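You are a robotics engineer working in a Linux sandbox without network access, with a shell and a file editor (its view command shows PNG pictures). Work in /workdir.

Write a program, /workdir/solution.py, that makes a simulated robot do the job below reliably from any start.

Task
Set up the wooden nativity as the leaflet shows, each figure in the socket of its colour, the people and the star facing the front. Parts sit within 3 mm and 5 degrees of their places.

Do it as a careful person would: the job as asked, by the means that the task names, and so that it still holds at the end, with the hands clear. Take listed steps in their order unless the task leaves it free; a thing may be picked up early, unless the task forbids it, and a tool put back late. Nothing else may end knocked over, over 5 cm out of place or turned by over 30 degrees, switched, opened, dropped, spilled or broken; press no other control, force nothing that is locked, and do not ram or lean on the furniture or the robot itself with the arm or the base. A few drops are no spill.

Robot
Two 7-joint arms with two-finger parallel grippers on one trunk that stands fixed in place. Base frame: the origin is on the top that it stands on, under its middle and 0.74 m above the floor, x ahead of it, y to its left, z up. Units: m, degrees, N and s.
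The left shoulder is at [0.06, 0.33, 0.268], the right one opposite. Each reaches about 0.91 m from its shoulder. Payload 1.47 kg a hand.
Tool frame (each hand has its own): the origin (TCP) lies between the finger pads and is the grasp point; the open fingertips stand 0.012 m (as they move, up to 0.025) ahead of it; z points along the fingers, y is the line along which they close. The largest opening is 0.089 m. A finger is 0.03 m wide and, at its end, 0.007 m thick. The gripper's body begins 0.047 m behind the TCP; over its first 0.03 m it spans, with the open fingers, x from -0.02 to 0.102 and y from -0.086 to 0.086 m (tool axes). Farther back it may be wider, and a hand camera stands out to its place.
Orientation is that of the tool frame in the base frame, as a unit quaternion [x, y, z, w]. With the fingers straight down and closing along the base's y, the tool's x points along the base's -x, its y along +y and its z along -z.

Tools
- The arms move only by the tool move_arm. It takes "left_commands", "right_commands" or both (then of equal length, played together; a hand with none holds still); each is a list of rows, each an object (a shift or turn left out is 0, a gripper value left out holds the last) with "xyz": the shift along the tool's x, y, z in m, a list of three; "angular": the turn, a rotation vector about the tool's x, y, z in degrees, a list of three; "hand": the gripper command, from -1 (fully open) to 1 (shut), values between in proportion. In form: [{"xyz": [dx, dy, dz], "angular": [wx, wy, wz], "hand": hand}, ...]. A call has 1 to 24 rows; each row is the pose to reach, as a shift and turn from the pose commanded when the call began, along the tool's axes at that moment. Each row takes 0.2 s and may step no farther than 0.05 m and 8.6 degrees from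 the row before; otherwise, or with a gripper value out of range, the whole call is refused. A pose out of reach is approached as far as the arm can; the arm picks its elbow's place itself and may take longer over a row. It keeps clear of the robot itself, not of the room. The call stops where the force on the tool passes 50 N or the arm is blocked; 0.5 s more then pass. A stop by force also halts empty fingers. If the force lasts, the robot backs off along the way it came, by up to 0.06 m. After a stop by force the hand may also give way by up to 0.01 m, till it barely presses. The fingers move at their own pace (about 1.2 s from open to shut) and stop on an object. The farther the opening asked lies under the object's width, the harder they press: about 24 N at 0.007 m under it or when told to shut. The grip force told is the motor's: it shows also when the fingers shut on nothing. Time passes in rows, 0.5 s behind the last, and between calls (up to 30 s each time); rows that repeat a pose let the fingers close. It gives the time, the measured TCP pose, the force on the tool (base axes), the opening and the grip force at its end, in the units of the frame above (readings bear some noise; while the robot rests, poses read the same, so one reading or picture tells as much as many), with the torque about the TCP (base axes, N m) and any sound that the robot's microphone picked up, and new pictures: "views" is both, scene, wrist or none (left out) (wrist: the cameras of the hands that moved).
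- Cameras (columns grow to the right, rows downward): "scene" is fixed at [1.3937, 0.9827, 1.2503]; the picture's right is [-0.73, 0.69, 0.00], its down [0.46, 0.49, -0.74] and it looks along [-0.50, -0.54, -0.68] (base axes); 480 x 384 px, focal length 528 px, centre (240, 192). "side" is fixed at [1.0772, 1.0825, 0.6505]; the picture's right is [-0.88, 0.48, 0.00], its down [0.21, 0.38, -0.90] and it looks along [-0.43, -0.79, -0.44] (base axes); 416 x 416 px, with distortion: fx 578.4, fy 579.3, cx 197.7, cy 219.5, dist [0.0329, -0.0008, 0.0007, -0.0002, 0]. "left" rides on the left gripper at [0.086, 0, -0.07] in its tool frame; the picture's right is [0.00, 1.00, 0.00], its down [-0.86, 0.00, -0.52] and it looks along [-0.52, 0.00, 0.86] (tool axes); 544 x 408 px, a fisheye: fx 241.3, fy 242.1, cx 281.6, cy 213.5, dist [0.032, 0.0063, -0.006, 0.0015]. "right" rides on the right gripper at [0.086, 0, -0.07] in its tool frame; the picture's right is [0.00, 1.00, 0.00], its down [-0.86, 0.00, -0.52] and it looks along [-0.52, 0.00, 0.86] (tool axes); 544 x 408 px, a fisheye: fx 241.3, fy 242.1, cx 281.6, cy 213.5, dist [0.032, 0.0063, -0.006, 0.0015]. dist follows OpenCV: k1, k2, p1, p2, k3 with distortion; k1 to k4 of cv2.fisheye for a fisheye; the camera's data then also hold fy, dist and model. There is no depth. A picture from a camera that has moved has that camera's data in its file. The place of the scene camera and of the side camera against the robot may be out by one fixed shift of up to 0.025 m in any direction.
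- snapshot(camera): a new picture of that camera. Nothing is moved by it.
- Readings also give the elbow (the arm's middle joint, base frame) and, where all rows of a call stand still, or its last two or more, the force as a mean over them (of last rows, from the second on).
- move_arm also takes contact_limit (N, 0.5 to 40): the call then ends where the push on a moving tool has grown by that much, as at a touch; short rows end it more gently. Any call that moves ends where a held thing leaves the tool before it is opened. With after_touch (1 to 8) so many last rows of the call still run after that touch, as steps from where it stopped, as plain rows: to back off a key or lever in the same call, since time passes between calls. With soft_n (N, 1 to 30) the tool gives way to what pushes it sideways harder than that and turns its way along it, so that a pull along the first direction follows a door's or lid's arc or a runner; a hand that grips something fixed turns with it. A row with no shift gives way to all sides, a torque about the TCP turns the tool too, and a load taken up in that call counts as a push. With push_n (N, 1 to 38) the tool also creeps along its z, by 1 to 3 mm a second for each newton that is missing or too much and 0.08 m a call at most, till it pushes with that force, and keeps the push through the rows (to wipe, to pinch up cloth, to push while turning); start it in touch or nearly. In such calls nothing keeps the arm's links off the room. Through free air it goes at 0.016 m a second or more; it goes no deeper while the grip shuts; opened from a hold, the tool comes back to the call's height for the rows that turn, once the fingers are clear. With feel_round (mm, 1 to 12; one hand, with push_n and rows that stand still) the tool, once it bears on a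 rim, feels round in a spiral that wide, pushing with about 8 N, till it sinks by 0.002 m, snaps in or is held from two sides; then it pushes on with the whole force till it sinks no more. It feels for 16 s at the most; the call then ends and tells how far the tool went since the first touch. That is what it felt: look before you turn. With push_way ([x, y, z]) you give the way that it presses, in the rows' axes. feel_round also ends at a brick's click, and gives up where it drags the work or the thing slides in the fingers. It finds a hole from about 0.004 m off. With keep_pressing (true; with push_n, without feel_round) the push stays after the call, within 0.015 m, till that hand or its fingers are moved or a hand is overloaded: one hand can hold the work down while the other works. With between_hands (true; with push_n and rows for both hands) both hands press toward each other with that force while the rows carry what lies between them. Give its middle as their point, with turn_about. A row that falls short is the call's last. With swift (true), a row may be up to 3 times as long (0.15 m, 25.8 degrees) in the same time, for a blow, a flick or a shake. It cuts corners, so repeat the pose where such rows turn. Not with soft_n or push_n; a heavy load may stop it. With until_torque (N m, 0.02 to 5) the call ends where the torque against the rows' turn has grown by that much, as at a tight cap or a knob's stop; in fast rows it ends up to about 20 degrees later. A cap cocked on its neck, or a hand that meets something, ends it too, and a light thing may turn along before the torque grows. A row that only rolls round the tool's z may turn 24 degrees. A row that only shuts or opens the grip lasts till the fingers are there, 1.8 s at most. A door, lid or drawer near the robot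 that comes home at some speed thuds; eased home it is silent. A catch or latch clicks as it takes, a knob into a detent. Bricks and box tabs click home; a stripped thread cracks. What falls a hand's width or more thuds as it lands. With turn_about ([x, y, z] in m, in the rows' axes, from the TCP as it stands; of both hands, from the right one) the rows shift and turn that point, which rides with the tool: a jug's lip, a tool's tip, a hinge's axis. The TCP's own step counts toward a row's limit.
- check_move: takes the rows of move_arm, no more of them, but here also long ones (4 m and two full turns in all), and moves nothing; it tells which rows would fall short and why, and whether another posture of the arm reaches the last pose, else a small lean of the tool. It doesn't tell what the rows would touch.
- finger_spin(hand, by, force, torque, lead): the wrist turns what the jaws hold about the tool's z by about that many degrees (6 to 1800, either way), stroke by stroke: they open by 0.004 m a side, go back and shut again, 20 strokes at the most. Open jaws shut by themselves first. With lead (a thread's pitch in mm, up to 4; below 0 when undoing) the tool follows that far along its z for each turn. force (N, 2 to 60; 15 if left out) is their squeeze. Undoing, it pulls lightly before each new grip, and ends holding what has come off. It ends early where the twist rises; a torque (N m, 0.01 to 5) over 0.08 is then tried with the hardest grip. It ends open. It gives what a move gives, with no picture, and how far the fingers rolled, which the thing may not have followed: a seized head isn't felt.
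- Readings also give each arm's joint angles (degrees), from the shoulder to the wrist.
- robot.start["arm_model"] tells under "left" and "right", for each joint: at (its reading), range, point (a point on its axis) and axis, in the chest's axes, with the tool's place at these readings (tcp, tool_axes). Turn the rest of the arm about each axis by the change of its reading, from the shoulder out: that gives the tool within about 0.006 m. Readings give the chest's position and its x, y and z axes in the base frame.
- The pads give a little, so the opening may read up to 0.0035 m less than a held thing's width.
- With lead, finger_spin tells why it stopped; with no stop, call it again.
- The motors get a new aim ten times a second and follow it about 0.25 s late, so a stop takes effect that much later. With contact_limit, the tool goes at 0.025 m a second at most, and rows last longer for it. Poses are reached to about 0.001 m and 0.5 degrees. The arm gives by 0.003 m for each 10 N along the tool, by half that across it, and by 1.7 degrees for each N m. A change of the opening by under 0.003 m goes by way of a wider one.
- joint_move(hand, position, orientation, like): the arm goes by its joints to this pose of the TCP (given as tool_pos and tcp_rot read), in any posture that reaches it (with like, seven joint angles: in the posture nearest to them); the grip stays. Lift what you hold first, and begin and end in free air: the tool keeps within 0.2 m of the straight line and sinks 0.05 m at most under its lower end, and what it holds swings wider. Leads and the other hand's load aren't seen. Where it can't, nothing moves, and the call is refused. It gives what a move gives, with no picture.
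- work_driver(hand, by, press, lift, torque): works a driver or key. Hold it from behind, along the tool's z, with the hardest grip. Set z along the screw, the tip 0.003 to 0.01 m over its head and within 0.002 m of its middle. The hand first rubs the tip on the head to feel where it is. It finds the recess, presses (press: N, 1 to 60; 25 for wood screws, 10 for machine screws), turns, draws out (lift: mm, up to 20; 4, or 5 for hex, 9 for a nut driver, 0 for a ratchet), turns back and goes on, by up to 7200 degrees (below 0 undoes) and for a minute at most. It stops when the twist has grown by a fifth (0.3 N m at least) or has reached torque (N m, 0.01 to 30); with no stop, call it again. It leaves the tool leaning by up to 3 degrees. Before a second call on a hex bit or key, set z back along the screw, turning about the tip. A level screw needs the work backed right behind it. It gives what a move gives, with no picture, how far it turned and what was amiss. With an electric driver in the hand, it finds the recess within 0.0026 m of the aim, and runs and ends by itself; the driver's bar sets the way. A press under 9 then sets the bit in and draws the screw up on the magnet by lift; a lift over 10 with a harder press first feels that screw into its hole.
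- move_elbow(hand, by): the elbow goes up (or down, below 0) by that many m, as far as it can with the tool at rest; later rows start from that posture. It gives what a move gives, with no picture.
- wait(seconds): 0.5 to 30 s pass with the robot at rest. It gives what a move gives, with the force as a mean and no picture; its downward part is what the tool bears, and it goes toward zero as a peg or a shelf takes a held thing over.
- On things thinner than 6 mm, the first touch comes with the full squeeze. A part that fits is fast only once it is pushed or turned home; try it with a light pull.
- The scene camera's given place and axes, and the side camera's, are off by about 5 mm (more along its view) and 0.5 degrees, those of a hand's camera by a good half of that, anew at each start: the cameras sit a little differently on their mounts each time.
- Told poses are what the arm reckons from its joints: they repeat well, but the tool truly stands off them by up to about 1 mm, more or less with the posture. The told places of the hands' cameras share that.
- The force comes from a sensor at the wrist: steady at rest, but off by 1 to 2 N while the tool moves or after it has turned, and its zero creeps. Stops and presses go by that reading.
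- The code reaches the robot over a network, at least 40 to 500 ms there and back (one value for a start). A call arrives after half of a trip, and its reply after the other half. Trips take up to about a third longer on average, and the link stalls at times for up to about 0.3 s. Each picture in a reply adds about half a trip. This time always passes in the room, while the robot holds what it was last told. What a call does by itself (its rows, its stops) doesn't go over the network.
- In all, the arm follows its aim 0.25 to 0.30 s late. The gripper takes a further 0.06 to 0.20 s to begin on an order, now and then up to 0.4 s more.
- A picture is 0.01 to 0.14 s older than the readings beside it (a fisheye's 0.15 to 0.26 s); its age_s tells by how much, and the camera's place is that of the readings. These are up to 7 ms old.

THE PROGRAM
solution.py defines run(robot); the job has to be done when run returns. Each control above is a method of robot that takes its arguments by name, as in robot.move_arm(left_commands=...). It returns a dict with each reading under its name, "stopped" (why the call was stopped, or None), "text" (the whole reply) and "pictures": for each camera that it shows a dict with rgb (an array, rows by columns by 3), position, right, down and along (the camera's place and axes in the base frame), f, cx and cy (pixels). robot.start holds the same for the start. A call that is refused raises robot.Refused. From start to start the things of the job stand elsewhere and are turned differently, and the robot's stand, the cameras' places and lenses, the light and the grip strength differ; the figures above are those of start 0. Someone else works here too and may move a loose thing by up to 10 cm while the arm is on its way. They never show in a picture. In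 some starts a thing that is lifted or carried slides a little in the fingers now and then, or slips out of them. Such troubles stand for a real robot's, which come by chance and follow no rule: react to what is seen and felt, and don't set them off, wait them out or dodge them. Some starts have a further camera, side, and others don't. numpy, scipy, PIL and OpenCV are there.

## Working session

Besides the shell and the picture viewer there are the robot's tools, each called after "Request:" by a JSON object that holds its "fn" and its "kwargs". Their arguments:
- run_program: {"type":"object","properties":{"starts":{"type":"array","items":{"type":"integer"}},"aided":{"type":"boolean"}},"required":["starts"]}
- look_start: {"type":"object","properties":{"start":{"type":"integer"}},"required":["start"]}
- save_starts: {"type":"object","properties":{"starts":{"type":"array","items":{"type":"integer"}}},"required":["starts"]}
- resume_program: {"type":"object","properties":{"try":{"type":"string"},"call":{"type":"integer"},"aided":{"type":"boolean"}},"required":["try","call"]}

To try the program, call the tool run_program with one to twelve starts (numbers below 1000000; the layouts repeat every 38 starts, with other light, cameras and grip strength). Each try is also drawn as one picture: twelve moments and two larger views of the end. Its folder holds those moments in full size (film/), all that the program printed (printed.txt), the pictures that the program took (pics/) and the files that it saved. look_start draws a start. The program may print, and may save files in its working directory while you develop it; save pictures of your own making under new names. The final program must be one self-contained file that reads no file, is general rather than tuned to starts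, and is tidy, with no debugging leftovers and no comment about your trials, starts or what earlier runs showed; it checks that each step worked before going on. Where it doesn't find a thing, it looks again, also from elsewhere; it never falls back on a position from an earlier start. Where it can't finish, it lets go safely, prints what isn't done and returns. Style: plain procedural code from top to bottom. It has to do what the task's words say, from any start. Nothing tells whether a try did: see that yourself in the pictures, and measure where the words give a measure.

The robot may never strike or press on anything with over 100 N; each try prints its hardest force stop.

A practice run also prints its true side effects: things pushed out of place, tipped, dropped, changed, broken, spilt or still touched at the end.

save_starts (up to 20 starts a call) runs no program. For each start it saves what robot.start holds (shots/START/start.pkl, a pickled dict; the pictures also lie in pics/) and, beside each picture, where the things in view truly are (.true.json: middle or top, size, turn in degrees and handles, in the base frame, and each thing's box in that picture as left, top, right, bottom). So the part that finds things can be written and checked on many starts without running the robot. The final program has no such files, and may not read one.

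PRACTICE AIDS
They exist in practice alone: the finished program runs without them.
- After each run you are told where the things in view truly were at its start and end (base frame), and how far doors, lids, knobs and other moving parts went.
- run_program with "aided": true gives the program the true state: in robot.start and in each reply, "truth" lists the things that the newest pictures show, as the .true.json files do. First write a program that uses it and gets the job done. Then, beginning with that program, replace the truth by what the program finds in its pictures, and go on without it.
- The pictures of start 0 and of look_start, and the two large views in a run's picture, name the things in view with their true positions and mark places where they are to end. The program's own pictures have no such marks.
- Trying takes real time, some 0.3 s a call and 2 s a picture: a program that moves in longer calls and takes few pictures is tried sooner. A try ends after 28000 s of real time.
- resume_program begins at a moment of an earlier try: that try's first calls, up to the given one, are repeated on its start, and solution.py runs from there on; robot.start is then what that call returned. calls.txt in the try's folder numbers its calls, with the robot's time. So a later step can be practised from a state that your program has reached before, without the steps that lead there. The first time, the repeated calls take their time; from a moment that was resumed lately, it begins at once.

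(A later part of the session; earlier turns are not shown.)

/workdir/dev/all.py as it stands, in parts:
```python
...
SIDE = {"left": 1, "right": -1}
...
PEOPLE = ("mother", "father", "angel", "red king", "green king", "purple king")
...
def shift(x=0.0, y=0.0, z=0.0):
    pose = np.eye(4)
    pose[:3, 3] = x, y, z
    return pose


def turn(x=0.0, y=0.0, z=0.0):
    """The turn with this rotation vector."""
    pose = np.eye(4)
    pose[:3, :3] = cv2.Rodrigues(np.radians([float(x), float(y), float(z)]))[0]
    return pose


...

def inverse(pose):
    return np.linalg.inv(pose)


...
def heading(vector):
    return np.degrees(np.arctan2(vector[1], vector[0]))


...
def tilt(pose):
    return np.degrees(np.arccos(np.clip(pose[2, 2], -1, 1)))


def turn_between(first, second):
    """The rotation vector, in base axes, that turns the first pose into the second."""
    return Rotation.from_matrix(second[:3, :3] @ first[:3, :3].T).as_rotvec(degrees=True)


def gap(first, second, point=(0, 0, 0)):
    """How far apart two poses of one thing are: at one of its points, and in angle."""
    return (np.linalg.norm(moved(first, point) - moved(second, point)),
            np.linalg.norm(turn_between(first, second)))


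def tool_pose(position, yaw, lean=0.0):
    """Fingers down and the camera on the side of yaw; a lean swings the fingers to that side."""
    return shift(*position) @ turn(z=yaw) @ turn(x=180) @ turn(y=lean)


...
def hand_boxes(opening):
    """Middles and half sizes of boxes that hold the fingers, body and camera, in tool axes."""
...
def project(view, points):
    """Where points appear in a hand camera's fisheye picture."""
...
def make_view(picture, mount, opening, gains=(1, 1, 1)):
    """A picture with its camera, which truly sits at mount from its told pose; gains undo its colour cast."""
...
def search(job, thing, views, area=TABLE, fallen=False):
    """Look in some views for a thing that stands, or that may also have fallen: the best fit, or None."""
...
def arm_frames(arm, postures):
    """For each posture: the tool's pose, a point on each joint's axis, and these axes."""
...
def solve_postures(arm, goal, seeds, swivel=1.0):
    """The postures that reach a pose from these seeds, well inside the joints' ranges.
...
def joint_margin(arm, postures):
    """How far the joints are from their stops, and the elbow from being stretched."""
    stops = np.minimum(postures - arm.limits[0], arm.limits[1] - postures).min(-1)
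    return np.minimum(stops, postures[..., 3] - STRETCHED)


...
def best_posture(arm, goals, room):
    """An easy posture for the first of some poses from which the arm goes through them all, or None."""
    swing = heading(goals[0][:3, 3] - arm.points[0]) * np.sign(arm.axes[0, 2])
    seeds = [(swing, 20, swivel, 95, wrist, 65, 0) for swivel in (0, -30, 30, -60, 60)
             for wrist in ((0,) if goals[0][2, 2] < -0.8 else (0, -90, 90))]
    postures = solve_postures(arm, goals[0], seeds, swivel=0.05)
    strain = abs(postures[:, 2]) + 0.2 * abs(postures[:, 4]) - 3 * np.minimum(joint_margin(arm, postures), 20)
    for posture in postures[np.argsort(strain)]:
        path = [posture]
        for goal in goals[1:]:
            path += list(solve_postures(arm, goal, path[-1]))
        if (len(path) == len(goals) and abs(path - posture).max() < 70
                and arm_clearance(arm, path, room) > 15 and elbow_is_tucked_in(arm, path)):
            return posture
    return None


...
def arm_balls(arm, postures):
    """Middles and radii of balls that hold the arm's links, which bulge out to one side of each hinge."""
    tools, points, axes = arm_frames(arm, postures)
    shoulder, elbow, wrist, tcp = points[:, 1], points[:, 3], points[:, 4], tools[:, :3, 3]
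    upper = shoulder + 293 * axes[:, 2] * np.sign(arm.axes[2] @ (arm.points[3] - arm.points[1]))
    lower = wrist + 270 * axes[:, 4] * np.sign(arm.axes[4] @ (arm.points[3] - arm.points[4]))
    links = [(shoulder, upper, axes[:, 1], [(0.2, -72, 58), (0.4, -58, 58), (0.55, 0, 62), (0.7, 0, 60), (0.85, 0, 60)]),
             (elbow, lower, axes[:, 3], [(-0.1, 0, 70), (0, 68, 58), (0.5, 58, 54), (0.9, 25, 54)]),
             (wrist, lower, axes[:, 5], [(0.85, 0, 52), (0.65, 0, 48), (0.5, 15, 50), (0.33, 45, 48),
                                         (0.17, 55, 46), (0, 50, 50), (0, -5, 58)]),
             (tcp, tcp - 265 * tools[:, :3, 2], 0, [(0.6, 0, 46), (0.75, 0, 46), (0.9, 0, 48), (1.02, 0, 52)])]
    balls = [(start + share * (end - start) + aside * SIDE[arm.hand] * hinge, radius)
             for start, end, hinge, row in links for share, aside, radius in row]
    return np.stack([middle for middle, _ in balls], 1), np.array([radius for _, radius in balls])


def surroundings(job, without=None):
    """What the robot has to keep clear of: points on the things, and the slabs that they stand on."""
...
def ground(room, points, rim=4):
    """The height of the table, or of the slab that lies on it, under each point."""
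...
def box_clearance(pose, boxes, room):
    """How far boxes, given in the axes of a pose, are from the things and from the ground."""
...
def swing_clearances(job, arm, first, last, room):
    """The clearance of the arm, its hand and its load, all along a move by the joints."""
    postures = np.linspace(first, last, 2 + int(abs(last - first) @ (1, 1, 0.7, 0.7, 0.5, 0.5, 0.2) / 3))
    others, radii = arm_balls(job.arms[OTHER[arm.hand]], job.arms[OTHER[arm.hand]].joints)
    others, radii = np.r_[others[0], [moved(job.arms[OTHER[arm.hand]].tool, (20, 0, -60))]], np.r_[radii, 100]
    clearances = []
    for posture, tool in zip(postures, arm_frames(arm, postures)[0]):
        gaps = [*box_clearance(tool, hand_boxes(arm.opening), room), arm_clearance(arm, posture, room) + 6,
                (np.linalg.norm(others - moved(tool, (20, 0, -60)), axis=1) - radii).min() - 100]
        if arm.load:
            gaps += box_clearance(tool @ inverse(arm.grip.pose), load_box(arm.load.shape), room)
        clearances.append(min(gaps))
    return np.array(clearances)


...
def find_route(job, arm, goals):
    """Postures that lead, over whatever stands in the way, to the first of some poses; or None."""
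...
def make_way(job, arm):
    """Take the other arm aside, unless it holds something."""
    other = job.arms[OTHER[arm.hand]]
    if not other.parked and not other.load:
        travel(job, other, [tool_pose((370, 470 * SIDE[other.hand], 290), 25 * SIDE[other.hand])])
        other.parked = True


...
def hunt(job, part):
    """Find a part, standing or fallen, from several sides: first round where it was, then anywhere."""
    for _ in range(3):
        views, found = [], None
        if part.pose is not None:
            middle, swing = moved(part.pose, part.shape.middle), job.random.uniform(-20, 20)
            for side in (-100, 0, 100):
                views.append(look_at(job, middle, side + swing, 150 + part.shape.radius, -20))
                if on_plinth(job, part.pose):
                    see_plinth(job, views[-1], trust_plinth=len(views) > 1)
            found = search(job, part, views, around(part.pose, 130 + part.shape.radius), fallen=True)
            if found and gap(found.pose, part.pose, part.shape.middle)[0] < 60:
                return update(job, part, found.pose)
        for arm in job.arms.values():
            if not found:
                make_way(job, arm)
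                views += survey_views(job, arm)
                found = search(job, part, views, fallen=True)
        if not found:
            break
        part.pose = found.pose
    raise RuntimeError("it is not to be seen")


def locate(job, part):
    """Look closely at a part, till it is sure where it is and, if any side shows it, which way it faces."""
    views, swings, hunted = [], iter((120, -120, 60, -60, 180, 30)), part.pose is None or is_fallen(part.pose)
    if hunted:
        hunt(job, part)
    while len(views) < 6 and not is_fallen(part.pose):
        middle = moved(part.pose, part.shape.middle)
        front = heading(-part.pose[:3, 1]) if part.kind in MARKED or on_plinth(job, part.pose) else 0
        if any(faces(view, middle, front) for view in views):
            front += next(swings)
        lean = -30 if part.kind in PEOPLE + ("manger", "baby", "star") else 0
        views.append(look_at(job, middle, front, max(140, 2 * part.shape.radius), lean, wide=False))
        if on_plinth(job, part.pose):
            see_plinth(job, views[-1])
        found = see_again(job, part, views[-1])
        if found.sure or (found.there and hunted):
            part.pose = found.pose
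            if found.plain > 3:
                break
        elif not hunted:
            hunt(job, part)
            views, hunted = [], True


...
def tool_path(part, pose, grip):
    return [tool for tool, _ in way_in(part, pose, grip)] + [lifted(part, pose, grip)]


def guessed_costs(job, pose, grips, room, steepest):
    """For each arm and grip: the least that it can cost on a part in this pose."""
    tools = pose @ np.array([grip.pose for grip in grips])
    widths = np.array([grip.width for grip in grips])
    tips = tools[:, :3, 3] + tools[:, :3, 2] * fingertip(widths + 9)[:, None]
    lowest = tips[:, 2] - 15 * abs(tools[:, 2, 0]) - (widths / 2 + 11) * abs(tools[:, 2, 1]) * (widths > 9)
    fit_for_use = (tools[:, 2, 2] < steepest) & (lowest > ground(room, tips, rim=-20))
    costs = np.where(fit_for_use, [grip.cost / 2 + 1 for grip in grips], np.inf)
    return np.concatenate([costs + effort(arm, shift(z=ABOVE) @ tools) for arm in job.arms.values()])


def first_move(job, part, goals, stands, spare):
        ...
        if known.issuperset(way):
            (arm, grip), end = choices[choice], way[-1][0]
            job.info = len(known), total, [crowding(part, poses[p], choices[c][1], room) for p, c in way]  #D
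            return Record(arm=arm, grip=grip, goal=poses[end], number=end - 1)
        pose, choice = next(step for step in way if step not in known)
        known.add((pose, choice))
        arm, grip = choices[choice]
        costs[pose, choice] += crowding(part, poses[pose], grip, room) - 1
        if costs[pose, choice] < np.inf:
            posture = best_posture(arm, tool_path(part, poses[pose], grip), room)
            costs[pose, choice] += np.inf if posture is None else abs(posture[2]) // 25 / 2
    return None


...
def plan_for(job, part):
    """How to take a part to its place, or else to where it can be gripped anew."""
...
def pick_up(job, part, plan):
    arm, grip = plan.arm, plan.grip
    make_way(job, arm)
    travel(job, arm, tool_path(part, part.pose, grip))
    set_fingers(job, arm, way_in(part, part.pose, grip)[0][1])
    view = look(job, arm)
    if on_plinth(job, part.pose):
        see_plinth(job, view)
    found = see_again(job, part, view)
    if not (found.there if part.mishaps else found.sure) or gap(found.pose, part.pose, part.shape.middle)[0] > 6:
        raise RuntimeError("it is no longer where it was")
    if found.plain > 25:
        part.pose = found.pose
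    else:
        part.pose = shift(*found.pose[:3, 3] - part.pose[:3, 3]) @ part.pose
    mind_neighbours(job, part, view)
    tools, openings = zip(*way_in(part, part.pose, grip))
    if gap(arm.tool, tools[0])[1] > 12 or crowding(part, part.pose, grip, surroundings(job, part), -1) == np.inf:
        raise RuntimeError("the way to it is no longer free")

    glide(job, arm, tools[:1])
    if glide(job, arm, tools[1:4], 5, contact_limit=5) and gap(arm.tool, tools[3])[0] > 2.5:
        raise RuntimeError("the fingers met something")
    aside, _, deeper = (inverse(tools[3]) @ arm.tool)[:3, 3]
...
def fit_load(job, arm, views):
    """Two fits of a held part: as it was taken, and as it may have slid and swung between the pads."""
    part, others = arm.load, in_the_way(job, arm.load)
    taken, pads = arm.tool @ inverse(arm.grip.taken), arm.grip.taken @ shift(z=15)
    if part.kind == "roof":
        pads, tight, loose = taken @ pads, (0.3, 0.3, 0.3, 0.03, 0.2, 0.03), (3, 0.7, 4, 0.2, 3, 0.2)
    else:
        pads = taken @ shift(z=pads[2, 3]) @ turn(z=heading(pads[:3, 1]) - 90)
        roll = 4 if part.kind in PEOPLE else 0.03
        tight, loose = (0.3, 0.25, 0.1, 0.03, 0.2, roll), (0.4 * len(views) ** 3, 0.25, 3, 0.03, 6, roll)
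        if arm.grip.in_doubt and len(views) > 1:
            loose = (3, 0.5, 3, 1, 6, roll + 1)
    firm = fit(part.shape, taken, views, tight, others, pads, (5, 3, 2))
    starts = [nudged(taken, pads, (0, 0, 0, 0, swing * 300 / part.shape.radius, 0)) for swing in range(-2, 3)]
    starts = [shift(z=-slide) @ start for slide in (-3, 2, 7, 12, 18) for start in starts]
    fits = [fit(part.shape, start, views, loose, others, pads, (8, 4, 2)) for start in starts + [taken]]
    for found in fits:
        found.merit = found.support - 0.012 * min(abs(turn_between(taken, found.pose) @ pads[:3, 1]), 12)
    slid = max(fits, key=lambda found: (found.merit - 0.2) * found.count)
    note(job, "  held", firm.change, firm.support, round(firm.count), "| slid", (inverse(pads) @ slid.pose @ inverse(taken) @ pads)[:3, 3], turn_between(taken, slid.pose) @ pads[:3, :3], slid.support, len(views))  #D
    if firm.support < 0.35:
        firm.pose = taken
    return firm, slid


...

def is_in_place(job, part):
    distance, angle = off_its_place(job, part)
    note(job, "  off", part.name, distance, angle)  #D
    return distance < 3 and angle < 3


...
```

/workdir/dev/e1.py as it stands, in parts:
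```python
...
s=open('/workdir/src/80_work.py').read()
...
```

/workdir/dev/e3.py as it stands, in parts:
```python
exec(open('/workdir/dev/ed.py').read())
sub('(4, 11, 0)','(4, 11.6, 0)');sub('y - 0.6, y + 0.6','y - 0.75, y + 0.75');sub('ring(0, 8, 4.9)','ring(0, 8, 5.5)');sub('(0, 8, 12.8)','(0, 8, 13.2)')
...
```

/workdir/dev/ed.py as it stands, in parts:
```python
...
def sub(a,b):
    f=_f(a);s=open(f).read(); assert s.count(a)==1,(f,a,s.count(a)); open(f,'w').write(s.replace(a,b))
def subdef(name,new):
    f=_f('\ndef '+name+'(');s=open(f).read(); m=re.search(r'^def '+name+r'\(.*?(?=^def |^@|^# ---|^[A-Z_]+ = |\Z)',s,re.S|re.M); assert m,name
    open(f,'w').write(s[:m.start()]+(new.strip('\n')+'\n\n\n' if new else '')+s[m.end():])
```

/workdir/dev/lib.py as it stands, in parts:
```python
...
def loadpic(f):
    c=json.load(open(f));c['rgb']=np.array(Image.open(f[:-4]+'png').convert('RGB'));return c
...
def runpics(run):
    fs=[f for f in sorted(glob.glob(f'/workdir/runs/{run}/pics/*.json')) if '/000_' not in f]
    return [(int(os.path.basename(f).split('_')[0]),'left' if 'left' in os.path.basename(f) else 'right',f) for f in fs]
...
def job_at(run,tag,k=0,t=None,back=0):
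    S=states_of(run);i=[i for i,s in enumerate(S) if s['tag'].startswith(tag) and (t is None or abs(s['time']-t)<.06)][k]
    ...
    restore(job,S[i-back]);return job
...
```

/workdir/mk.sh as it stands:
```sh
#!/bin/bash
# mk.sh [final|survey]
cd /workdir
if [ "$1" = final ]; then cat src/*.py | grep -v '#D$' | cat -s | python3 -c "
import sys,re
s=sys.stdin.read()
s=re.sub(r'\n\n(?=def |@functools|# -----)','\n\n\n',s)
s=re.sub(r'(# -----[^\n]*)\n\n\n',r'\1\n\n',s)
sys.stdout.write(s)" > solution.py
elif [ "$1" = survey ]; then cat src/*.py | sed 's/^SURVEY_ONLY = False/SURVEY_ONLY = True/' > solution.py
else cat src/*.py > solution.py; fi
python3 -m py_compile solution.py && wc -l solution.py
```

View /workdir/pics/a.png

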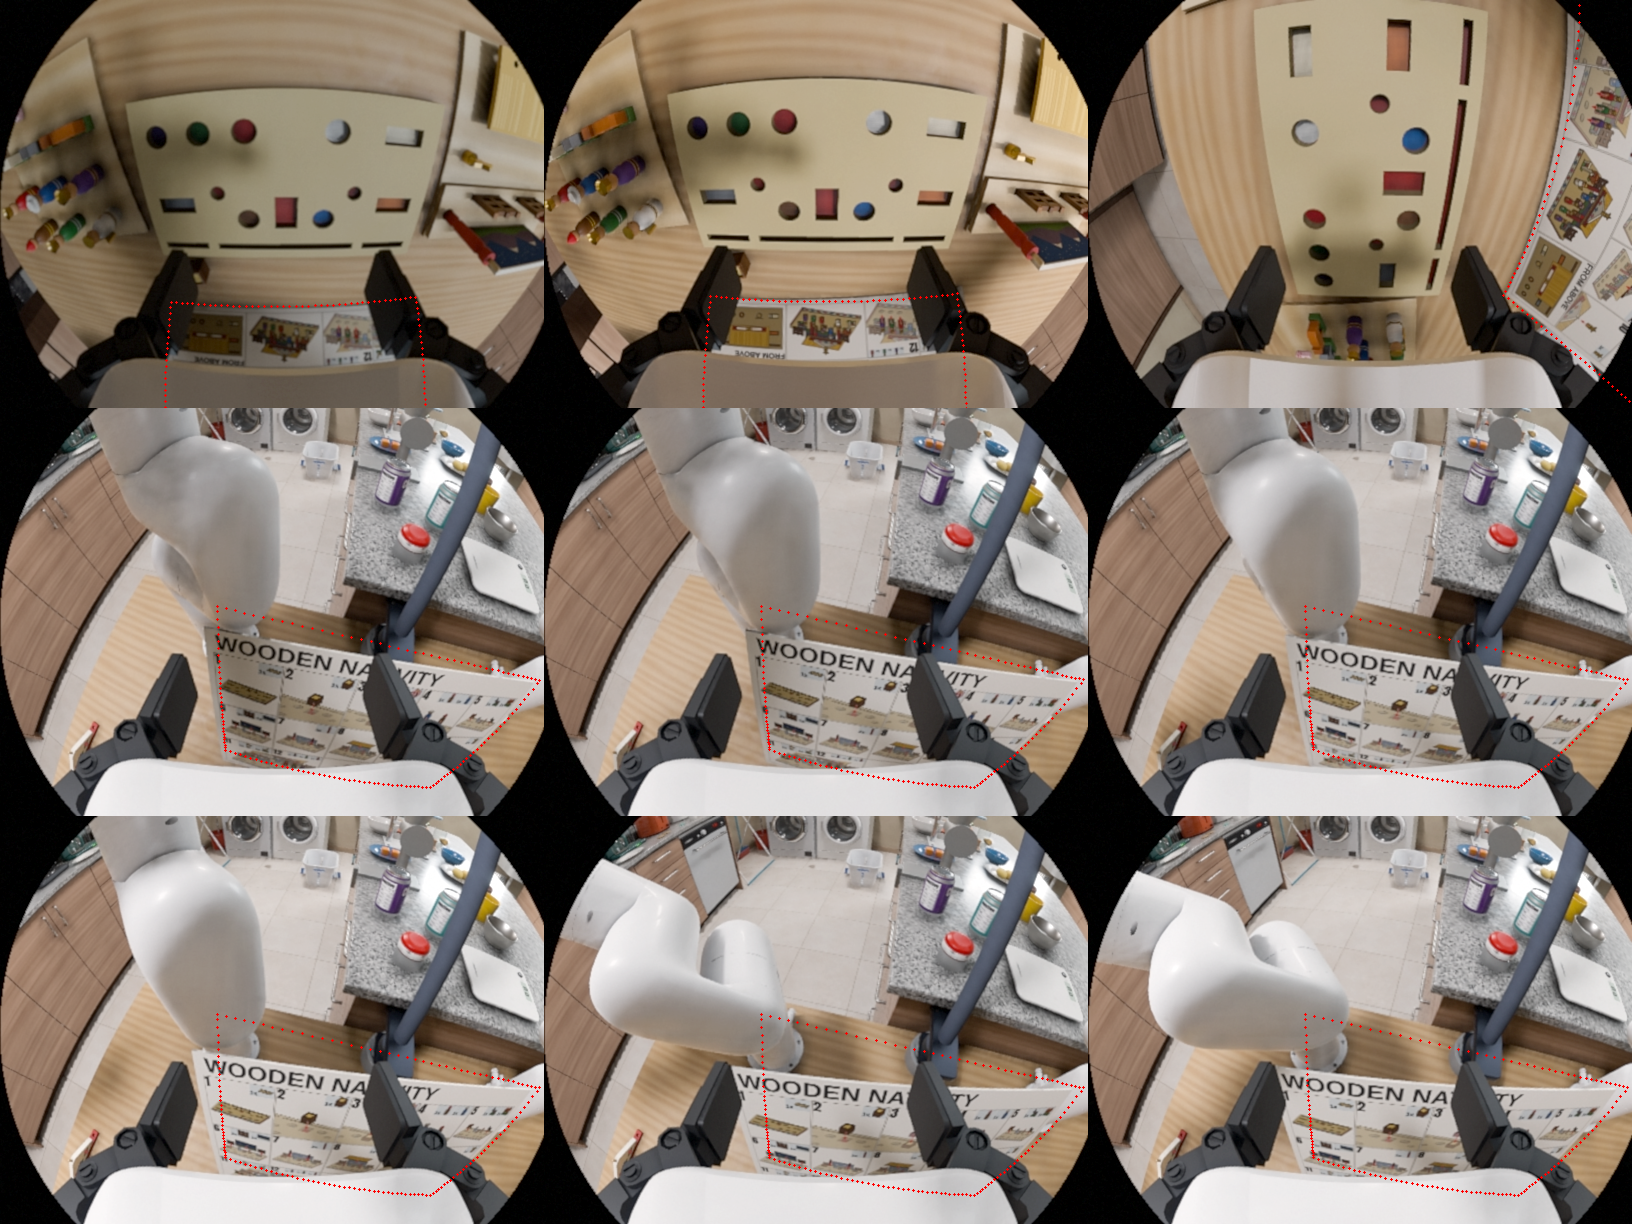

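```bash
cd /workdir && cat > /tmp/a.py <<'E'
exec(open('/workdir/dev/lib.py').read())
job=job_at('025_start174','===== manger 0');R=job.arms['right']
lf=job.things['leaflet'];ps=runpics('026_start174')[-8:];T=lf.pose
Q=[[-23.7,0.2,-0.4],[-28.8,0,-6.1],[-33.7,0.1,-11.4],[-40.8,.1,-19.1],[-59.7,40,-.5],[-44.2,39.9,-1],[-29.7,39.9,-.6],[-15.1,40,0]]
for (c,h,f),q,px in zip(ps,Q,[(205,220),(203,223),(199,230),(193,234),(186,247)]):
    v=make_view(loadpic(f),job.arms[h].mount,88.8)
    for z in (264,271):
        r=least_squares(lambda p:project(v,np.array([[*p,z]]))[0]-px,[120,-260]).x
        r2=least_squares(lambda p:project(v,np.array([[*p,z]]))[0]-(530,271),[120,150]).x
        d=r-(60,-330);print(q,z,r,np.linalg.norm(d),heading(d),'width',np.linalg.norm(r2-r),r2)
print(R.points[:2],R.limits[:,0],R.axes[:2],job.arms['left'].axes[:2])
E
timeout 300 python3 /tmp/a.py
```

```text
[-23.7, 0.2, -0.4] 264 [ 149.25 -273.19] 105.79604367324536 32.475084704505115 width 413.5050398982202 [119.96 139.27]
[-23.7, 0.2, -0.4] 271 [ 152.04 -269.8 ] 109.97815137693001 33.188639420137505 width 400.12817146659734 [123.7  129.33]
[-28.8, 0, -6.1] 264 [ 153.49 -273.56] 109.20850383273503 31.11744974295856 width 414.3224519260152 [120.39 139.44]
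[-28.8, 0, -6.1] 271 [ 156.16 -270.14] 113.26569845141587 31.902337873373437 width 400.91294751908856 [124.12 129.49]
[-33.7, 0.1, -11.4] 264 [ 162.02 -274.55] 116.11574243762776 28.523380805655112 width 416.0622685696688 [120.36 139.42]
[-33.7, 0.1, -11.4] 271 [ 164.41 -271.1 ] 119.87571835562585 29.428248667548036 width 402.59644311930896 [124.09 129.47]
[-40.8, 0.1, -19.1] 264 [ 167.95 -279.03] 119.38133677895769 25.27259009083831 width 421.1459745352959 [120.34 139.41]
[-40.8, 0.1, -19.1] 271 [ 170.15 -275.44] 122.92305877512247 26.35195629142834 width 407.51561532519304 [124.08 129.47]
[-59.7, 40, -0.5] 264 [ 183.13 -280.46] 132.72608185374614 21.915674283340252 width 424.56352162159635 [120.38 139.44]
[-59.7, 40, -0.5] 271 [ 184.84 -276.82] 135.69357982824073 23.074351483544124 width 410.8225573198429 [124.11 129.49]
[[  60.2 -330.   268. ]
 [  60.2 -330.   268. ]] [-175.  175.] [[ 0.    0.    1.  ]
 [-0.99  0.17  0.  ]] [[ 0.    0.   -1.  ]
 [ 0.94  0.34  0.  ]]
```

```bash
cd /workdir && sed -n '/^def turn_to_marks/,/^def pattern/p' src/40_find.py; sed -n '/^def fit(/,/^def calibrate/p' src/30_vision.py; cat dev/ed.py; grep -h "see star\|off star" runs/02[35]_*/log.txt | sed 's/  */ /g' | cut -c1-120 | tail -50
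```

```text
def turn_to_marks(thing, pose, views, others):
    """Turn a thing about its axis to where its painted marks show; also tell how plainly they do."""
    shape, edges = thing.shape, thing.shape.edges
    points, faces = edges.points[edges.flat], edges.faces[edges.flat, 0]
    outward = np.cross(edges.ways[edges.flat], shape.normals[faces])
    outward *= np.sign(((points - shape.corners[faces].mean(1)) * outward).sum(1))[:, None]
    expected = unit(np.log(LIT[edges.paints[edges.flat, 0]] / LIT[edges.paints[edges.flat, 1]]))
    yaws = np.arange(0, 360, 2 if thing.kind in PEOPLE else 180)
    poses = np.array([pose @ turn(z=yaw) for yaw in yaws])
    turns, scores = poses[:, :3, :3].swapaxes(1, 2), np.zeros(len(poses))
    inner, outer = ((points + aside * outward) @ turns + pose[:3, 3] for aside in (-1.1, 1.6))
    for view in views:
        rays, pixels = view.pose[:3, 3] - inner, project(view, inner)
        distances = np.linalg.norm(rays, axis=2)
        weights = np.maximum((rays * (shape.normals[faces] @ turns)).sum(2) / distances - 0.2, 0)
        weights *= (distances < look_up(depth_picture(view, others)[0], pixels)) * (view.focal[0] / distances) ** 2
        contrast = np.log((sample(view.light, pixels) + 0.005) / (sample(view.light, project(view, outer)) + 0.005))
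        scores += (weights * (np.tanh(2 * (contrast * expected).sum(2)) - 0.2)) @ edges.lengths[edges.flat]
    best = scores.argmax()
    return poses[best], scores[best] - scores[abs((yaws - yaws[best] + 180) % 360 - 180) > 35].max()


def is_fallen(pose):
    return tilt(pose) > 6


def refit(job, thing, pose, views, reaches=(5, 3), seated=False):
    """Fit a thing that stands or lies somewhere; plain tells how surely the views show its front."""
    others, plain, frame = in_the_way(job, thing), np.inf, None
    nearest = min(gap(view.pose, pose)[0] for view in views)
    views = [view for view in views if gap(view.pose, pose)[0] < max(1.6 * nearest, 380) + thing.shape.radius]
    play = (0.5, 0.5, 1.5, 1, 1, 8) if seated else (3, 3, 0, 0, 0, 8)
    if tilt(pose) > 1.5 and not seated:
        play, frame = (3, 3, 3 if len(views) > 1 else 0.2, 4, 4, 8), shift(*moved(pose, thing.shape.middle))
    found = fit(thing.shape, pose, views, play, others, frame, reaches)
    if thing.kind in MARKED:
        turned, plain = turn_to_marks(thing, found.pose, views, others)
        found = fit(thing.shape, turned, views, play, others, frame, (3,))
    found.plain = plain
    return found


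def search(job, thing, views, area=TABLE, fallen=False):
    """Look in some views for a thing that stands, or that may also have fallen: the best fit, or None."""
    shape, room = thing.shape, surroundings(job, thing)
    clues = [colour_clues(shape, view, in_the_way(job, thing)) for view in views]

    def judged(pose):
        found = refit(job, thing, pose, views)
        (score,), (covered,) = colour_score(shape, found.pose[None], clues, 1500)
        cloud = moved(found.pose, shape.cloud)
        found.colour = score / (covered + 30)
        apart = (room.tree.query(cloud)[0] < 4).mean() < (0.9 if thing.kind in ("baby", "gable") else 0.25)
        enough = 0.33 if found.colour > 1.6 and not is_fallen(found.pose) else max(0.4, 0.3 - found.colour)
        found.sound = apart and cloud[:, 2].min() > -5 and found.count > 60 and found.support > enough
        found.merit = (score + 8 * (found.support - 0.25) * found.count) * found.support
        return found

    def best_of(fits):
        return max(fits, key=lambda found: (found.sound, found.merit))

    fits = [judged(pose) for pose in [*likely_poses(job, thing, clues, area, False), thing.pose] if pose is not None]
    pose = best_of(fits).pose
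    ray = sum(unit(view.pose[:3, 3] - pose[:3, 3]) / gap(view.pose, pose)[0] ** 3 for view in views)
    fits += [judged(shift(*ray / ray[2] * (level - pose[2, 3])) @ pose)
             for level in (thing.level, float(ground(room, pose[:3, 3], rim=0)))]
    best = best_of(fits + [judged(pose @ about(shape.middle, 180 * UP))])
    if fallen:
        free = best_of(map(judged, likely_poses(job, thing, clues, area, True)))
        free = best_of([judged(free.pose @ about(shape.middle, flip)) for flip in 180 * np.eye(4, 3)])
        note(job, "  free", free.pose[:3, 3], tilt(free.pose), free.support, free.merit, "| standing", best.support, best.merit)  #D
        if thing.kind == "roof" and tilt(free.pose) > 90:
            free = judged(free.pose @ about(shape.middle, (0, 180, 0)))
        if np.radians(tilt(free.pose)) * shape.radius < 2.5:
            free = judged(shift(*free.pose[:3, 3]) @ turn(z=heading(free.pose[:3, 0])))
        if not best.sound or (free.sound and free.merit > best.merit and free.support > best.support + 0.04):
            best = free
    job.last = best  #D
    note(job, "search", thing.name, best.pose[:3, 3], heading(best.pose[:3, 0]), tilt(best.pose), "sup", best.support, best.count, "col", best.colour, "plain", best.plain)  #D
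    return best if best.sound else None


def pattern(light, clear, blurs):
def fit(shape, pose, views, play, others=(), frame=None, reaches=(6, 3)):
    """Fit a shape's edges to the views.

    play is how far the pose may be off, along and about the axes of the frame (by default the
    base's axes at the shape's origin).  The result has the pose, the share of the edges that the
    pictures bear out, their number, and the doubt that is left in the six numbers.
    """
    frame = shift(*pose[:3, 3]) if frame is None else frame
    stiffness = np.diag(1 / np.maximum(play, 1e-4) ** 2)
    start, change, sights, normal = pose, np.zeros(6), [], stiffness
    for reach in reaches:
        sights = [(view, expected_edges(view, shape, pose, others)) for view in views]
        sights = [(view, edges) for view, edges in sights if len(edges.points) > 5]
        for view, edges in sights:
            find_edges(view, pose, edges, reach)
            edges.slopes = edge_slopes(view, pose, edges, frame)
        for blur in np.repeat(np.geomspace(reach / 2, max(reach / 6, 0.55), 3), 2):
            normal, pull = stiffness.copy(), -stiffness @ change
            for view, edges in sights:
                misses, trust = match_edges(view, pose, edges, blur)
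                weighted = edges.slopes.T * trust * edges.weights / max(blur, 1) ** 2
                normal += weighted @ edges.slopes
                pull += weighted @ misses
            change += np.linalg.solve(normal, pull)
            pose = nudged(start, frame, change)
    borne_out = count = 0.0
    for view, edges in sights:
        edges.misses, edges.trust = match_edges(view, pose, edges, 0.5)
        borne_out += edges.trust @ edges.weights
        count += edges.weights.sum()
    return Record(pose=pose, support=borne_out / (count + 5), count=count, sights=sights,
                  change=change, doubt=np.linalg.inv(normal))


def calibrate(arm, plinth, views, others):
import re,glob
def _f(pat):
    fs=[f for f in glob.glob('/workdir/src/*.py') if pat in open(f).read()]; assert len(fs)==1,(pat,fs); return fs[0]
def sub(a,b):
    f=_f(a);s=open(f).read(); assert s.count(a)==1,(f,a,s.count(a)); open(f,'w').write(s.replace(a,b))
def subdef(name,new):
    f=_f('\ndef '+name+'(');s=open(f).read(); m=re.search(r'^def '+name+r'\(.*?(?=^def |^@|^# ---|^[A-Z_]+ = |\Z)',s,re.S|re.M); assert m,name
    open(f,'w').write(s[:m.start()]+(new.strip('\n')+'\n\n\n' if new else '')+s[m.end():])
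 678.7 see star [-0.45 0.32 0. ] [ 0. 0. -0.35] sup 0.73 72 plain inf rival 0.76
 736.0 see star [-0.01 0.67 -0.04] [-0.25 -0.62 -3.1 ] sup 0.7 114 plain inf rival 0.7
 736.0 off star 0.67 3.18
 739.2 see star [0.2 0.3 0.16] [ 0.07 -0.3 3.63] sup 0.61 75 plain inf rival 0.6
 761.2 see star [-0.25 0.08 -0.27] [-0.03 -0.49 -2.81] sup 0.69 116 plain inf rival 0.68
 761.2 off star 0.37 2.86
 669.0 off star 259.77 4.46
 674.6 see star [0.53 0.62 0. ] [ 0. -0. 2.62] sup 0.69 78 plain inf rival 0.62
 696.8 see star [-0.2 -0.93 0.04] [ 0.41 -0.98 -1.39] sup 0.73 120 plain inf rival 0.74
 696.8 off star 0.95 1.75
 679.8 off star 200.19 88.73
 687.2 see star [-0.69 -0.34 0. ] [-0. 0. 0.13] sup 0.68 78 plain inf rival 0.67
 713.0 see star [-0.29 -0.49 -0.18] [ 0.99 0.1 -0.31] sup 0.77 125 plain inf rival 0.77
 713.0 off star 0.6 1.04
 812.1 off star 266.65 3.51
 818.5 see star [0.11 0.24 0. ] [ 0. -0. 3.7] sup 0.67 75 plain inf rival 0.69
 845.4 see star [-0.07 -1.17 -0.11] [ 0.17 -0.68 -0.02] sup 0.69 113 plain inf rival 0.69
 845.4 off star 1.18 0.7
 614.8 off star 274.31 18.87
 619.9 see star [-0.54 0.46 0. ] [-0. -0. -2.88] sup 0.71 79 plain inf rival 0.65
 649.5 see star [0.33 0.48 0.3 ] [-0.11 0.99 1.07] sup 0.72 145 plain inf rival 0.37
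 649.5 off star 0.65 1.46
1033.4 off star 238.71 84.49
1039.8 see star [0.24 0.29 0. ] [-0. -0. 4.45] sup 0.64 77 plain inf rival 0.66
1067.3 see star [ 0.06 0.43 -0.28] [-0.96 -0.15 0.34] sup 0.72 112 plain inf rival 0.73
1067.3 off star 0.51 1.03
 724.7 off star 267.54 1.32
 730.1 see star [-0.59 0.33 0. ] [ 0. 0. -1.46] sup 0.56 76 plain inf rival 0.56
 755.3 see star [ 0.04 -0.65 -0.05] [ 0.35 -1.24 -2.76] sup 0.62 120 plain inf rival 0.66
 755.3 off star 0.65 3.05
 767.5 see star [ 0.35 -0.11 0.82] [-0.35 0.83 3.41] sup 0.68 80 plain inf rival 0.68
 791.6 see star [-0.06 0.39 0.14] [-0.2 -0.6 0.46] sup 0.67 120 plain inf rival 0.67
 791.6 off star 0.42 0.78
 861.9 off star 275.75 2.31
 869.8 see star [-1.66 0.18 0. ] [-0. 0. 4.14] sup 0.65 80 plain inf rival 0.59
 900.7 see star [ 0.09 0.03 -0.44] [-0.06 -0.6 -3.97] sup 0.61 123 plain inf rival 0.31
 900.7 off star 0.45 4.02
 906.7 see star [-0.66 0.27 0.47] [-0.04 0.31 0.52] sup 0.56 79 plain inf rival 0.6
 936.5 see star [ 0.36 0.74 -0.36] [ 0.16 -0.69 -5.02] sup 0.62 126 plain inf rival 0.61
 936.5 off star 0.9 5.07
 941.7 see star [-0.04 0.06 0.67] [-0.28 0.51 1.79] sup 0.57 78 plain inf rival 0.61
 971.1 see star [ 0.26 -0.03 -0.28] [ 0.01 -1.06 -3.92] sup 0.62 125 plain inf rival 0.61
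 971.1 off star 0.38 4.06
 976.3 see star [0.08 0.19 0.54] [0.02 0.87 4.36] sup 0.62 76 plain inf rival 0.62
1004.7 see star [ 0.01 0.13 -0.22] [ 0.19 -0.49 -0.51] sup 0.62 122 plain inf rival 0.63
1004.7 off star 0.25 0.73
 829.4 off star 265.33 2.44
 836.0 see star [-0.13 -0.09 0. ] [0. 0. 1.56] sup 0.63 76 plain inf rival 0.66
 862.9 see star [ 0.03 0.56 -0.22] [-0.41 -0.84 0.27] sup 0.68 118 plain inf rival 0.7
 862.9 off star 0.6 0.97
```

```bash
cd /workdir && cat > /tmp/p.py <<'E'
import glob,re,collections
import numpy as np
D=collections.defaultdict(list)
for f in sorted(glob.glob('/workdir/runs/02[35]_*/log.txt')):
    seq=[];name=None
    for l in open(f):
        m=re.search(r'see ([a-z ]+) \[(.*?)\] \[(.*?)\] sup (\S+) (\S+) plain (\S+)',l)
        if m and m[6]!='inf': name=m[1];seq.append((round(float(m[3].split()[2])),round(float(m[6]))))
        if ' off ' in l and seq: D[name].append((f[-11:-8],seq,float(l.split()[-2])<5));seq=[]
        if '=====' in l: seq=[]
for n,v in D.items():
    print(n,'before',sorted(s[-1][1] for r,s,p in v if not p),'after',sorted(s[-1][1] for r,s,p in v if p))
    print('   ',[(r,s) for r,s,p in v if s[-1][1]<14 or len(s)>1])
E
python3 /tmp/p.py
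```

```text
mother before [44, 44, 45, 46, 46, 48, 48, 49, 49, 49, 50] after [45, 46, 47, 47, 49, 49, 62, 63, 64, 65, 66, 67, 68, 70]
    []
father before [4, 5, 6, 9, 9, 16, 16, 20, 21, 23, 37, 40, 42] after [10, 33, 36, 38, 38, 39, 40, 40, 42, 42, 42, 42, 42, 43, 43, 43, 43, 45]
    [('159', [(2, 9)]), ('162', [(2, 9)]), ('164', [(-140, 2), (79, 16)]), ('167', [(126, 1), (-113, 1), (72, 0), (-53, 4)]), ('167', [(174, 0), (-155, 10)]), ('167', [(7, 5)]), ('174', [(1, 6)]), ('175', [(-130, 0), (94, 37)])]
roof before [30, 31, 31, 32, 33, 33, 33, 34, 34, 35, 35, 36, 36, 36, 36, 41] after [3, 4, 4, 5, 5, 5, 5, 6, 7]
    [('159', [(-1, 5)]), ('161', [(-1, 5)]), ('162', [(0, 7)]), ('164', [(0, 4)]), ('165', [(-1, 5)]), ('167', [(180, 1), (0, 31)]), ('167', [(0, 6)]), ('171', [(0, 3)]), ('175', [(0, 5)]), ('201', [(-1, 4)])]
gable before [48, 48, 51, 55, 55, 59, 59, 62, 66] after [57, 61, 62, 63, 66, 67, 68, 69, 78]
    []
red king before [4, 18, 35, 40, 40, 41, 42, 44, 44, 44, 50] after [10, 11, 24, 24, 24, 25, 25, 25, 26, 27, 27, 36, 40, 46, 48]
    [('165', [(-160, 0), (65, 18)]), ('171', [(1, 10)]), ('201', [(-122, 4)]), ('201', [(41, 11)])]
green king before [34, 36, 37, 37, 39, 39, 40, 41, 43, 43, 45] after [23, 25, 28, 28, 30, 36, 37, 39, 40, 45, 49]
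    []
purple king before [38, 38, 39, 40, 41, 41, 41, 42, 43, 43, 44, 45] after [36, 37, 37, 38, 38, 39, 40, 41, 42, 42, 48, 49]
    [('161', [(-124, 1), (138, 38)]), ('175', [(172, 0), (142, 41)])]
```

```bash
cd /workdir && cat > /tmp/ed1.py <<'E'
exec(open('/workdir/dev/ed.py').read())
sub('''    links = [(shoulder, upper, axes[:, 1], [(0.2, -72, 58), (0.4, -58, 58), (0.55, 0, 62), (0.7, 0, 60), (0.85, 0, 60)]),
''','''    links = [(shoulder, upper, axes[:, 1], [(0, -72, 58), (0.2, -72, 58), (0.4, -58, 58), (0.55, 0, 62),
                                            (0.7, 0, 60), (0.85, 0, 60)]),
''')
subdef('arm_clearance','''
def arm_clearance(arm, postures, room, balls=np.s_[2:]):
    """For each posture, how far some of the arm's balls, by default all beyond the shoulder, are from touching."""
    middles, radii = arm_balls(arm, postures)
    gaps = np.minimum(room.tree.query(middles)[0], middles[..., 2] - ground(room, middles)) - radii
    return gaps[:, balls].min(1)


def brushing(arm, postures, room):
    """For each posture, by how much the shoulder's housing comes too near the leaflet, which may stand close by."""
    return np.maximum(6 - arm_clearance(arm, postures, room, np.s_[:2]), 0)
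''')
sub('''    postures = solve_postures(arm, goals[0], seeds, swivel=0.05)
    strain = abs(postures[:, 2]) + 0.2 * abs(postures[:, 4]) - 3 * np.minimum(joint_margin(arm, postures), 20)
    for posture in postures[np.argsort(strain)]:
''','''    postures = solve_postures(arm, goals[0], seeds, swivel=0.05)
    if not len(postures):
        return None
    strain = abs(postures[:, 2]) + 0.2 * abs(postures[:, 4]) - 3 * np.minimum(joint_margin(arm, postures), 20)
    for posture in postures[np.argsort(strain + 8 * brushing(arm, postures, room))]:
''')
sub("and arm_clearance(arm, path, room) > 15 and","and arm_clearance(arm, path, room).min() > 15 and")
sub('''    for posture, tool in zip(postures, arm_frames(arm, postures)[0]):
        gaps = [*box_clearance(tool, hand_boxes(arm.opening), room), arm_clearance(arm, posture, room) + 6,
''','''    for links, tool in zip(arm_clearance(arm, postures, room), arm_frames(arm, postures)[0]):
        gaps = [*box_clearance(tool, hand_boxes(arm.opening), room), links + 6,
''')
sub('''        if costs[pose, choice] < np.inf:
            posture = best_posture(arm, tool_path(part, poses[pose], grip), room)
            costs[pose, choice] += np.inf if posture is None else abs(posture[2]) // 25 / 2
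''','''        if costs[pose, choice] < np.inf:
            costs[pose, choice] += posture_cost(arm, tool_path(part, poses[pose], grip), room)
''')
sub('''def guessed_costs(''','''def posture_cost(arm, tools, room):
    """How awkward the easiest posture for some poses of the tool is; infinite where there is none."""
    posture = best_posture(arm, tools, room)
    return np.inf if posture is None else abs(posture[2]) // 25 / 2 + brushing(arm, posture, room)[0] // 5


def guessed_costs(''')
sub('''    if firm.support < 0.35:
        firm.pose = taken
''','''    for found in (firm, slid):
        twist = turn_between(taken, found.pose) @ taken[:3, 2]
        if part.kind in PEOPLE and abs(twist) < 6:
            found.pose = found.pose @ turn(z=-twist)
    if firm.support < 0.35:
        firm.pose = taken
''')
sub('''    return distance < 3 and angle < 3
''','''    return distance < 3 and tilt(part.pose) < 3 and angle < (8 if part.kind == "star" else 3)
''')
sub('''def is_in_place(job, part):
''','''def is_in_place(job, part):
    """The star is too small for a picture to tell its turn closely; the flat pads set that."""
''')
sub('''    if hunted:
        hunt(job, part)
    while''','''    plainest = 0
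    if hunted:
        hunt(job, part)
    while''')
sub('''            part.pose = found.pose
            if found.plain > 3:
                break
        elif not hunted:
            hunt(job, part)
            views, hunted = [], True
''','''            part.pose = found.pose if found.plain > plainest else taken_to(part.pose, found.pose)
            plainest = max(plainest, found.plain)
            if plainest > (12 if part.kind in PEOPLE else 3):
                break
        elif not hunted:
            hunt(job, part)
            views, hunted, plainest = [], True, 0
''')
sub('''    if found.plain > 25:
        part.pose = found.pose
    else:
        part.pose = shift(*found.pose[:3, 3] - part.pose[:3, 3]) @ part.pose
''','''    part.pose = found.pose if found.plain > 25 else taken_to(part.pose, found.pose)
''')
sub('''def inverse(pose):''','''def taken_to(pose, other):
    """A pose, turned as it is, at the position of another."""
    return shift(*other[:3, 3] - pose[:3, 3]) @ pose


def inverse(pose):''')
sub('''    if not (found.there if part.mishaps else found.sure) or gap(found.pose, part.pose, part.shape.middle)[0] > 6:
''','''    seen = found.support > 0.33 if part.mishaps else found.sure
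    if not seen or gap(found.pose, part.pose, part.shape.middle)[0] > 6:
''')
E
python3 /tmp/ed1.py && ./mk.sh && cat > /tmp/b.py <<'E'
exec(open('/workdir/dev/lib.py').read())
job=job_at('025_start174','plan right',t=755.0)
for n in ('roof','gable'):
  part=job.things[n];t=time.time();plan=plan_for(job,part);print(time.time()-t,plan.arm.hand,plan.grip.pose[:3,3],plan.final,job.info)
  arm=plan.arm;r=find_route(job,arm,tool_path(part,part.pose,plan.grip));print(r,brushing(arm,r,surroundings(job)))
arm=job.arms['right']
r=find_route(job,arm,[tool_pose((370,-470,290),-25)]);print(r,brushing(arm,r,surroundings(job)))
job=job_at('025_start170','search plinth');arm=job.arms['left']
r=find_route(job,arm,[tool_pose((370,470,290),25)]);print(r,brushing(arm,r,surroundings(job)))
E
timeout 300 python3 /tmp/b.py
```

```text
2110 solution.py
4.553579807281494 right [-107.84   43.39    3.  ] True (413, np.float32(25.286438), [0.0, np.float64(2.9546428989703646)])
[array([  3.98,  31.15, -28.77,  96.83,  38.38,  75.45, -30.4 ]), array([-12.44,  33.29, -29.84,  98.77,  61.67,  90.91, -48.69]), array([-12.17,  39.66, -29.83,  98.96,  64.99,  88.64, -53.86])] [ 2.33 15.4  19.33]
0.0971384048461914 right [-0.   -0.   40.97] True (2, np.float32(5.101514), [0.0, 0.0])
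[array([ 25.21,  11.55, -60.09, 131.66,  14.54,  43.4 , -39.22])] [0.]
[array([-24.27, -27.17,  -0.  , 132.54,  -0.04,  74.58,   0.78])] [29.87]
[array([-62.06, -32.24,  29.91, 132.  ,  15.87,  77.17, -14.71])] [0.]
```

```bash
cd /workdir && cat > /tmp/ed1.py <<'E'
exec(open('/workdir/dev/ed.py').read())
subdef('brushing','''
def brushing(arm, postures, room):
    """By how much the shoulder's housing comes too near the leaflet, as the arm swings out to each posture."""
    gaps = [arm_clearance(arm, postures * np.r_[share, [1] * 6], room, np.s_[:2]) for share in (0.25, 0.5, 0.75, 1)]
    return np.maximum(4 - np.min(gaps, 0), 0)
''')
sub("tool_pose((370, 470 * SIDE[other.hand], 290)","tool_pose((485, 520 * SIDE[other.hand], 290)")
E
python3 /tmp/ed1.py && ./mk.sh && sed -i 's/370,-470/485,-520/; s/370,470/485,520/' /tmp/b.py; timeout 300 python3 /tmp/b.py
```

```text
2111 solution.py
5.3705525398254395 right [-107.84   43.39    3.  ] True (409, np.float32(25.286438), [0.0, np.float64(2.9546428989703646)])
[array([  3.98,  31.15, -28.77,  96.83,  38.38,  75.45, -30.4 ]), array([-12.44,  33.29, -29.84,  98.77,  61.67,  90.91, -48.69]), array([-12.17,  39.66, -29.83,  98.96,  64.99,  88.64, -53.86])] [ 2.48 13.4  17.33]
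0.0930635929107666 right [-0.   -0.   40.97] True (2, np.float32(4.601514), [0.0, 0.0])
[array([ -4.5 ,   6.72, -29.93, 131.92,   4.95,  42.29, -32.16])] [3.66]
[array([  6.67,  -3.06, -29.95, 109.71,  -1.65,  72.9 ,   2.27])] [0.]
[array([  6.62,  -3.08, -29.95, 109.73,  -1.57,  72.96,   2.18])] [3.01]
```

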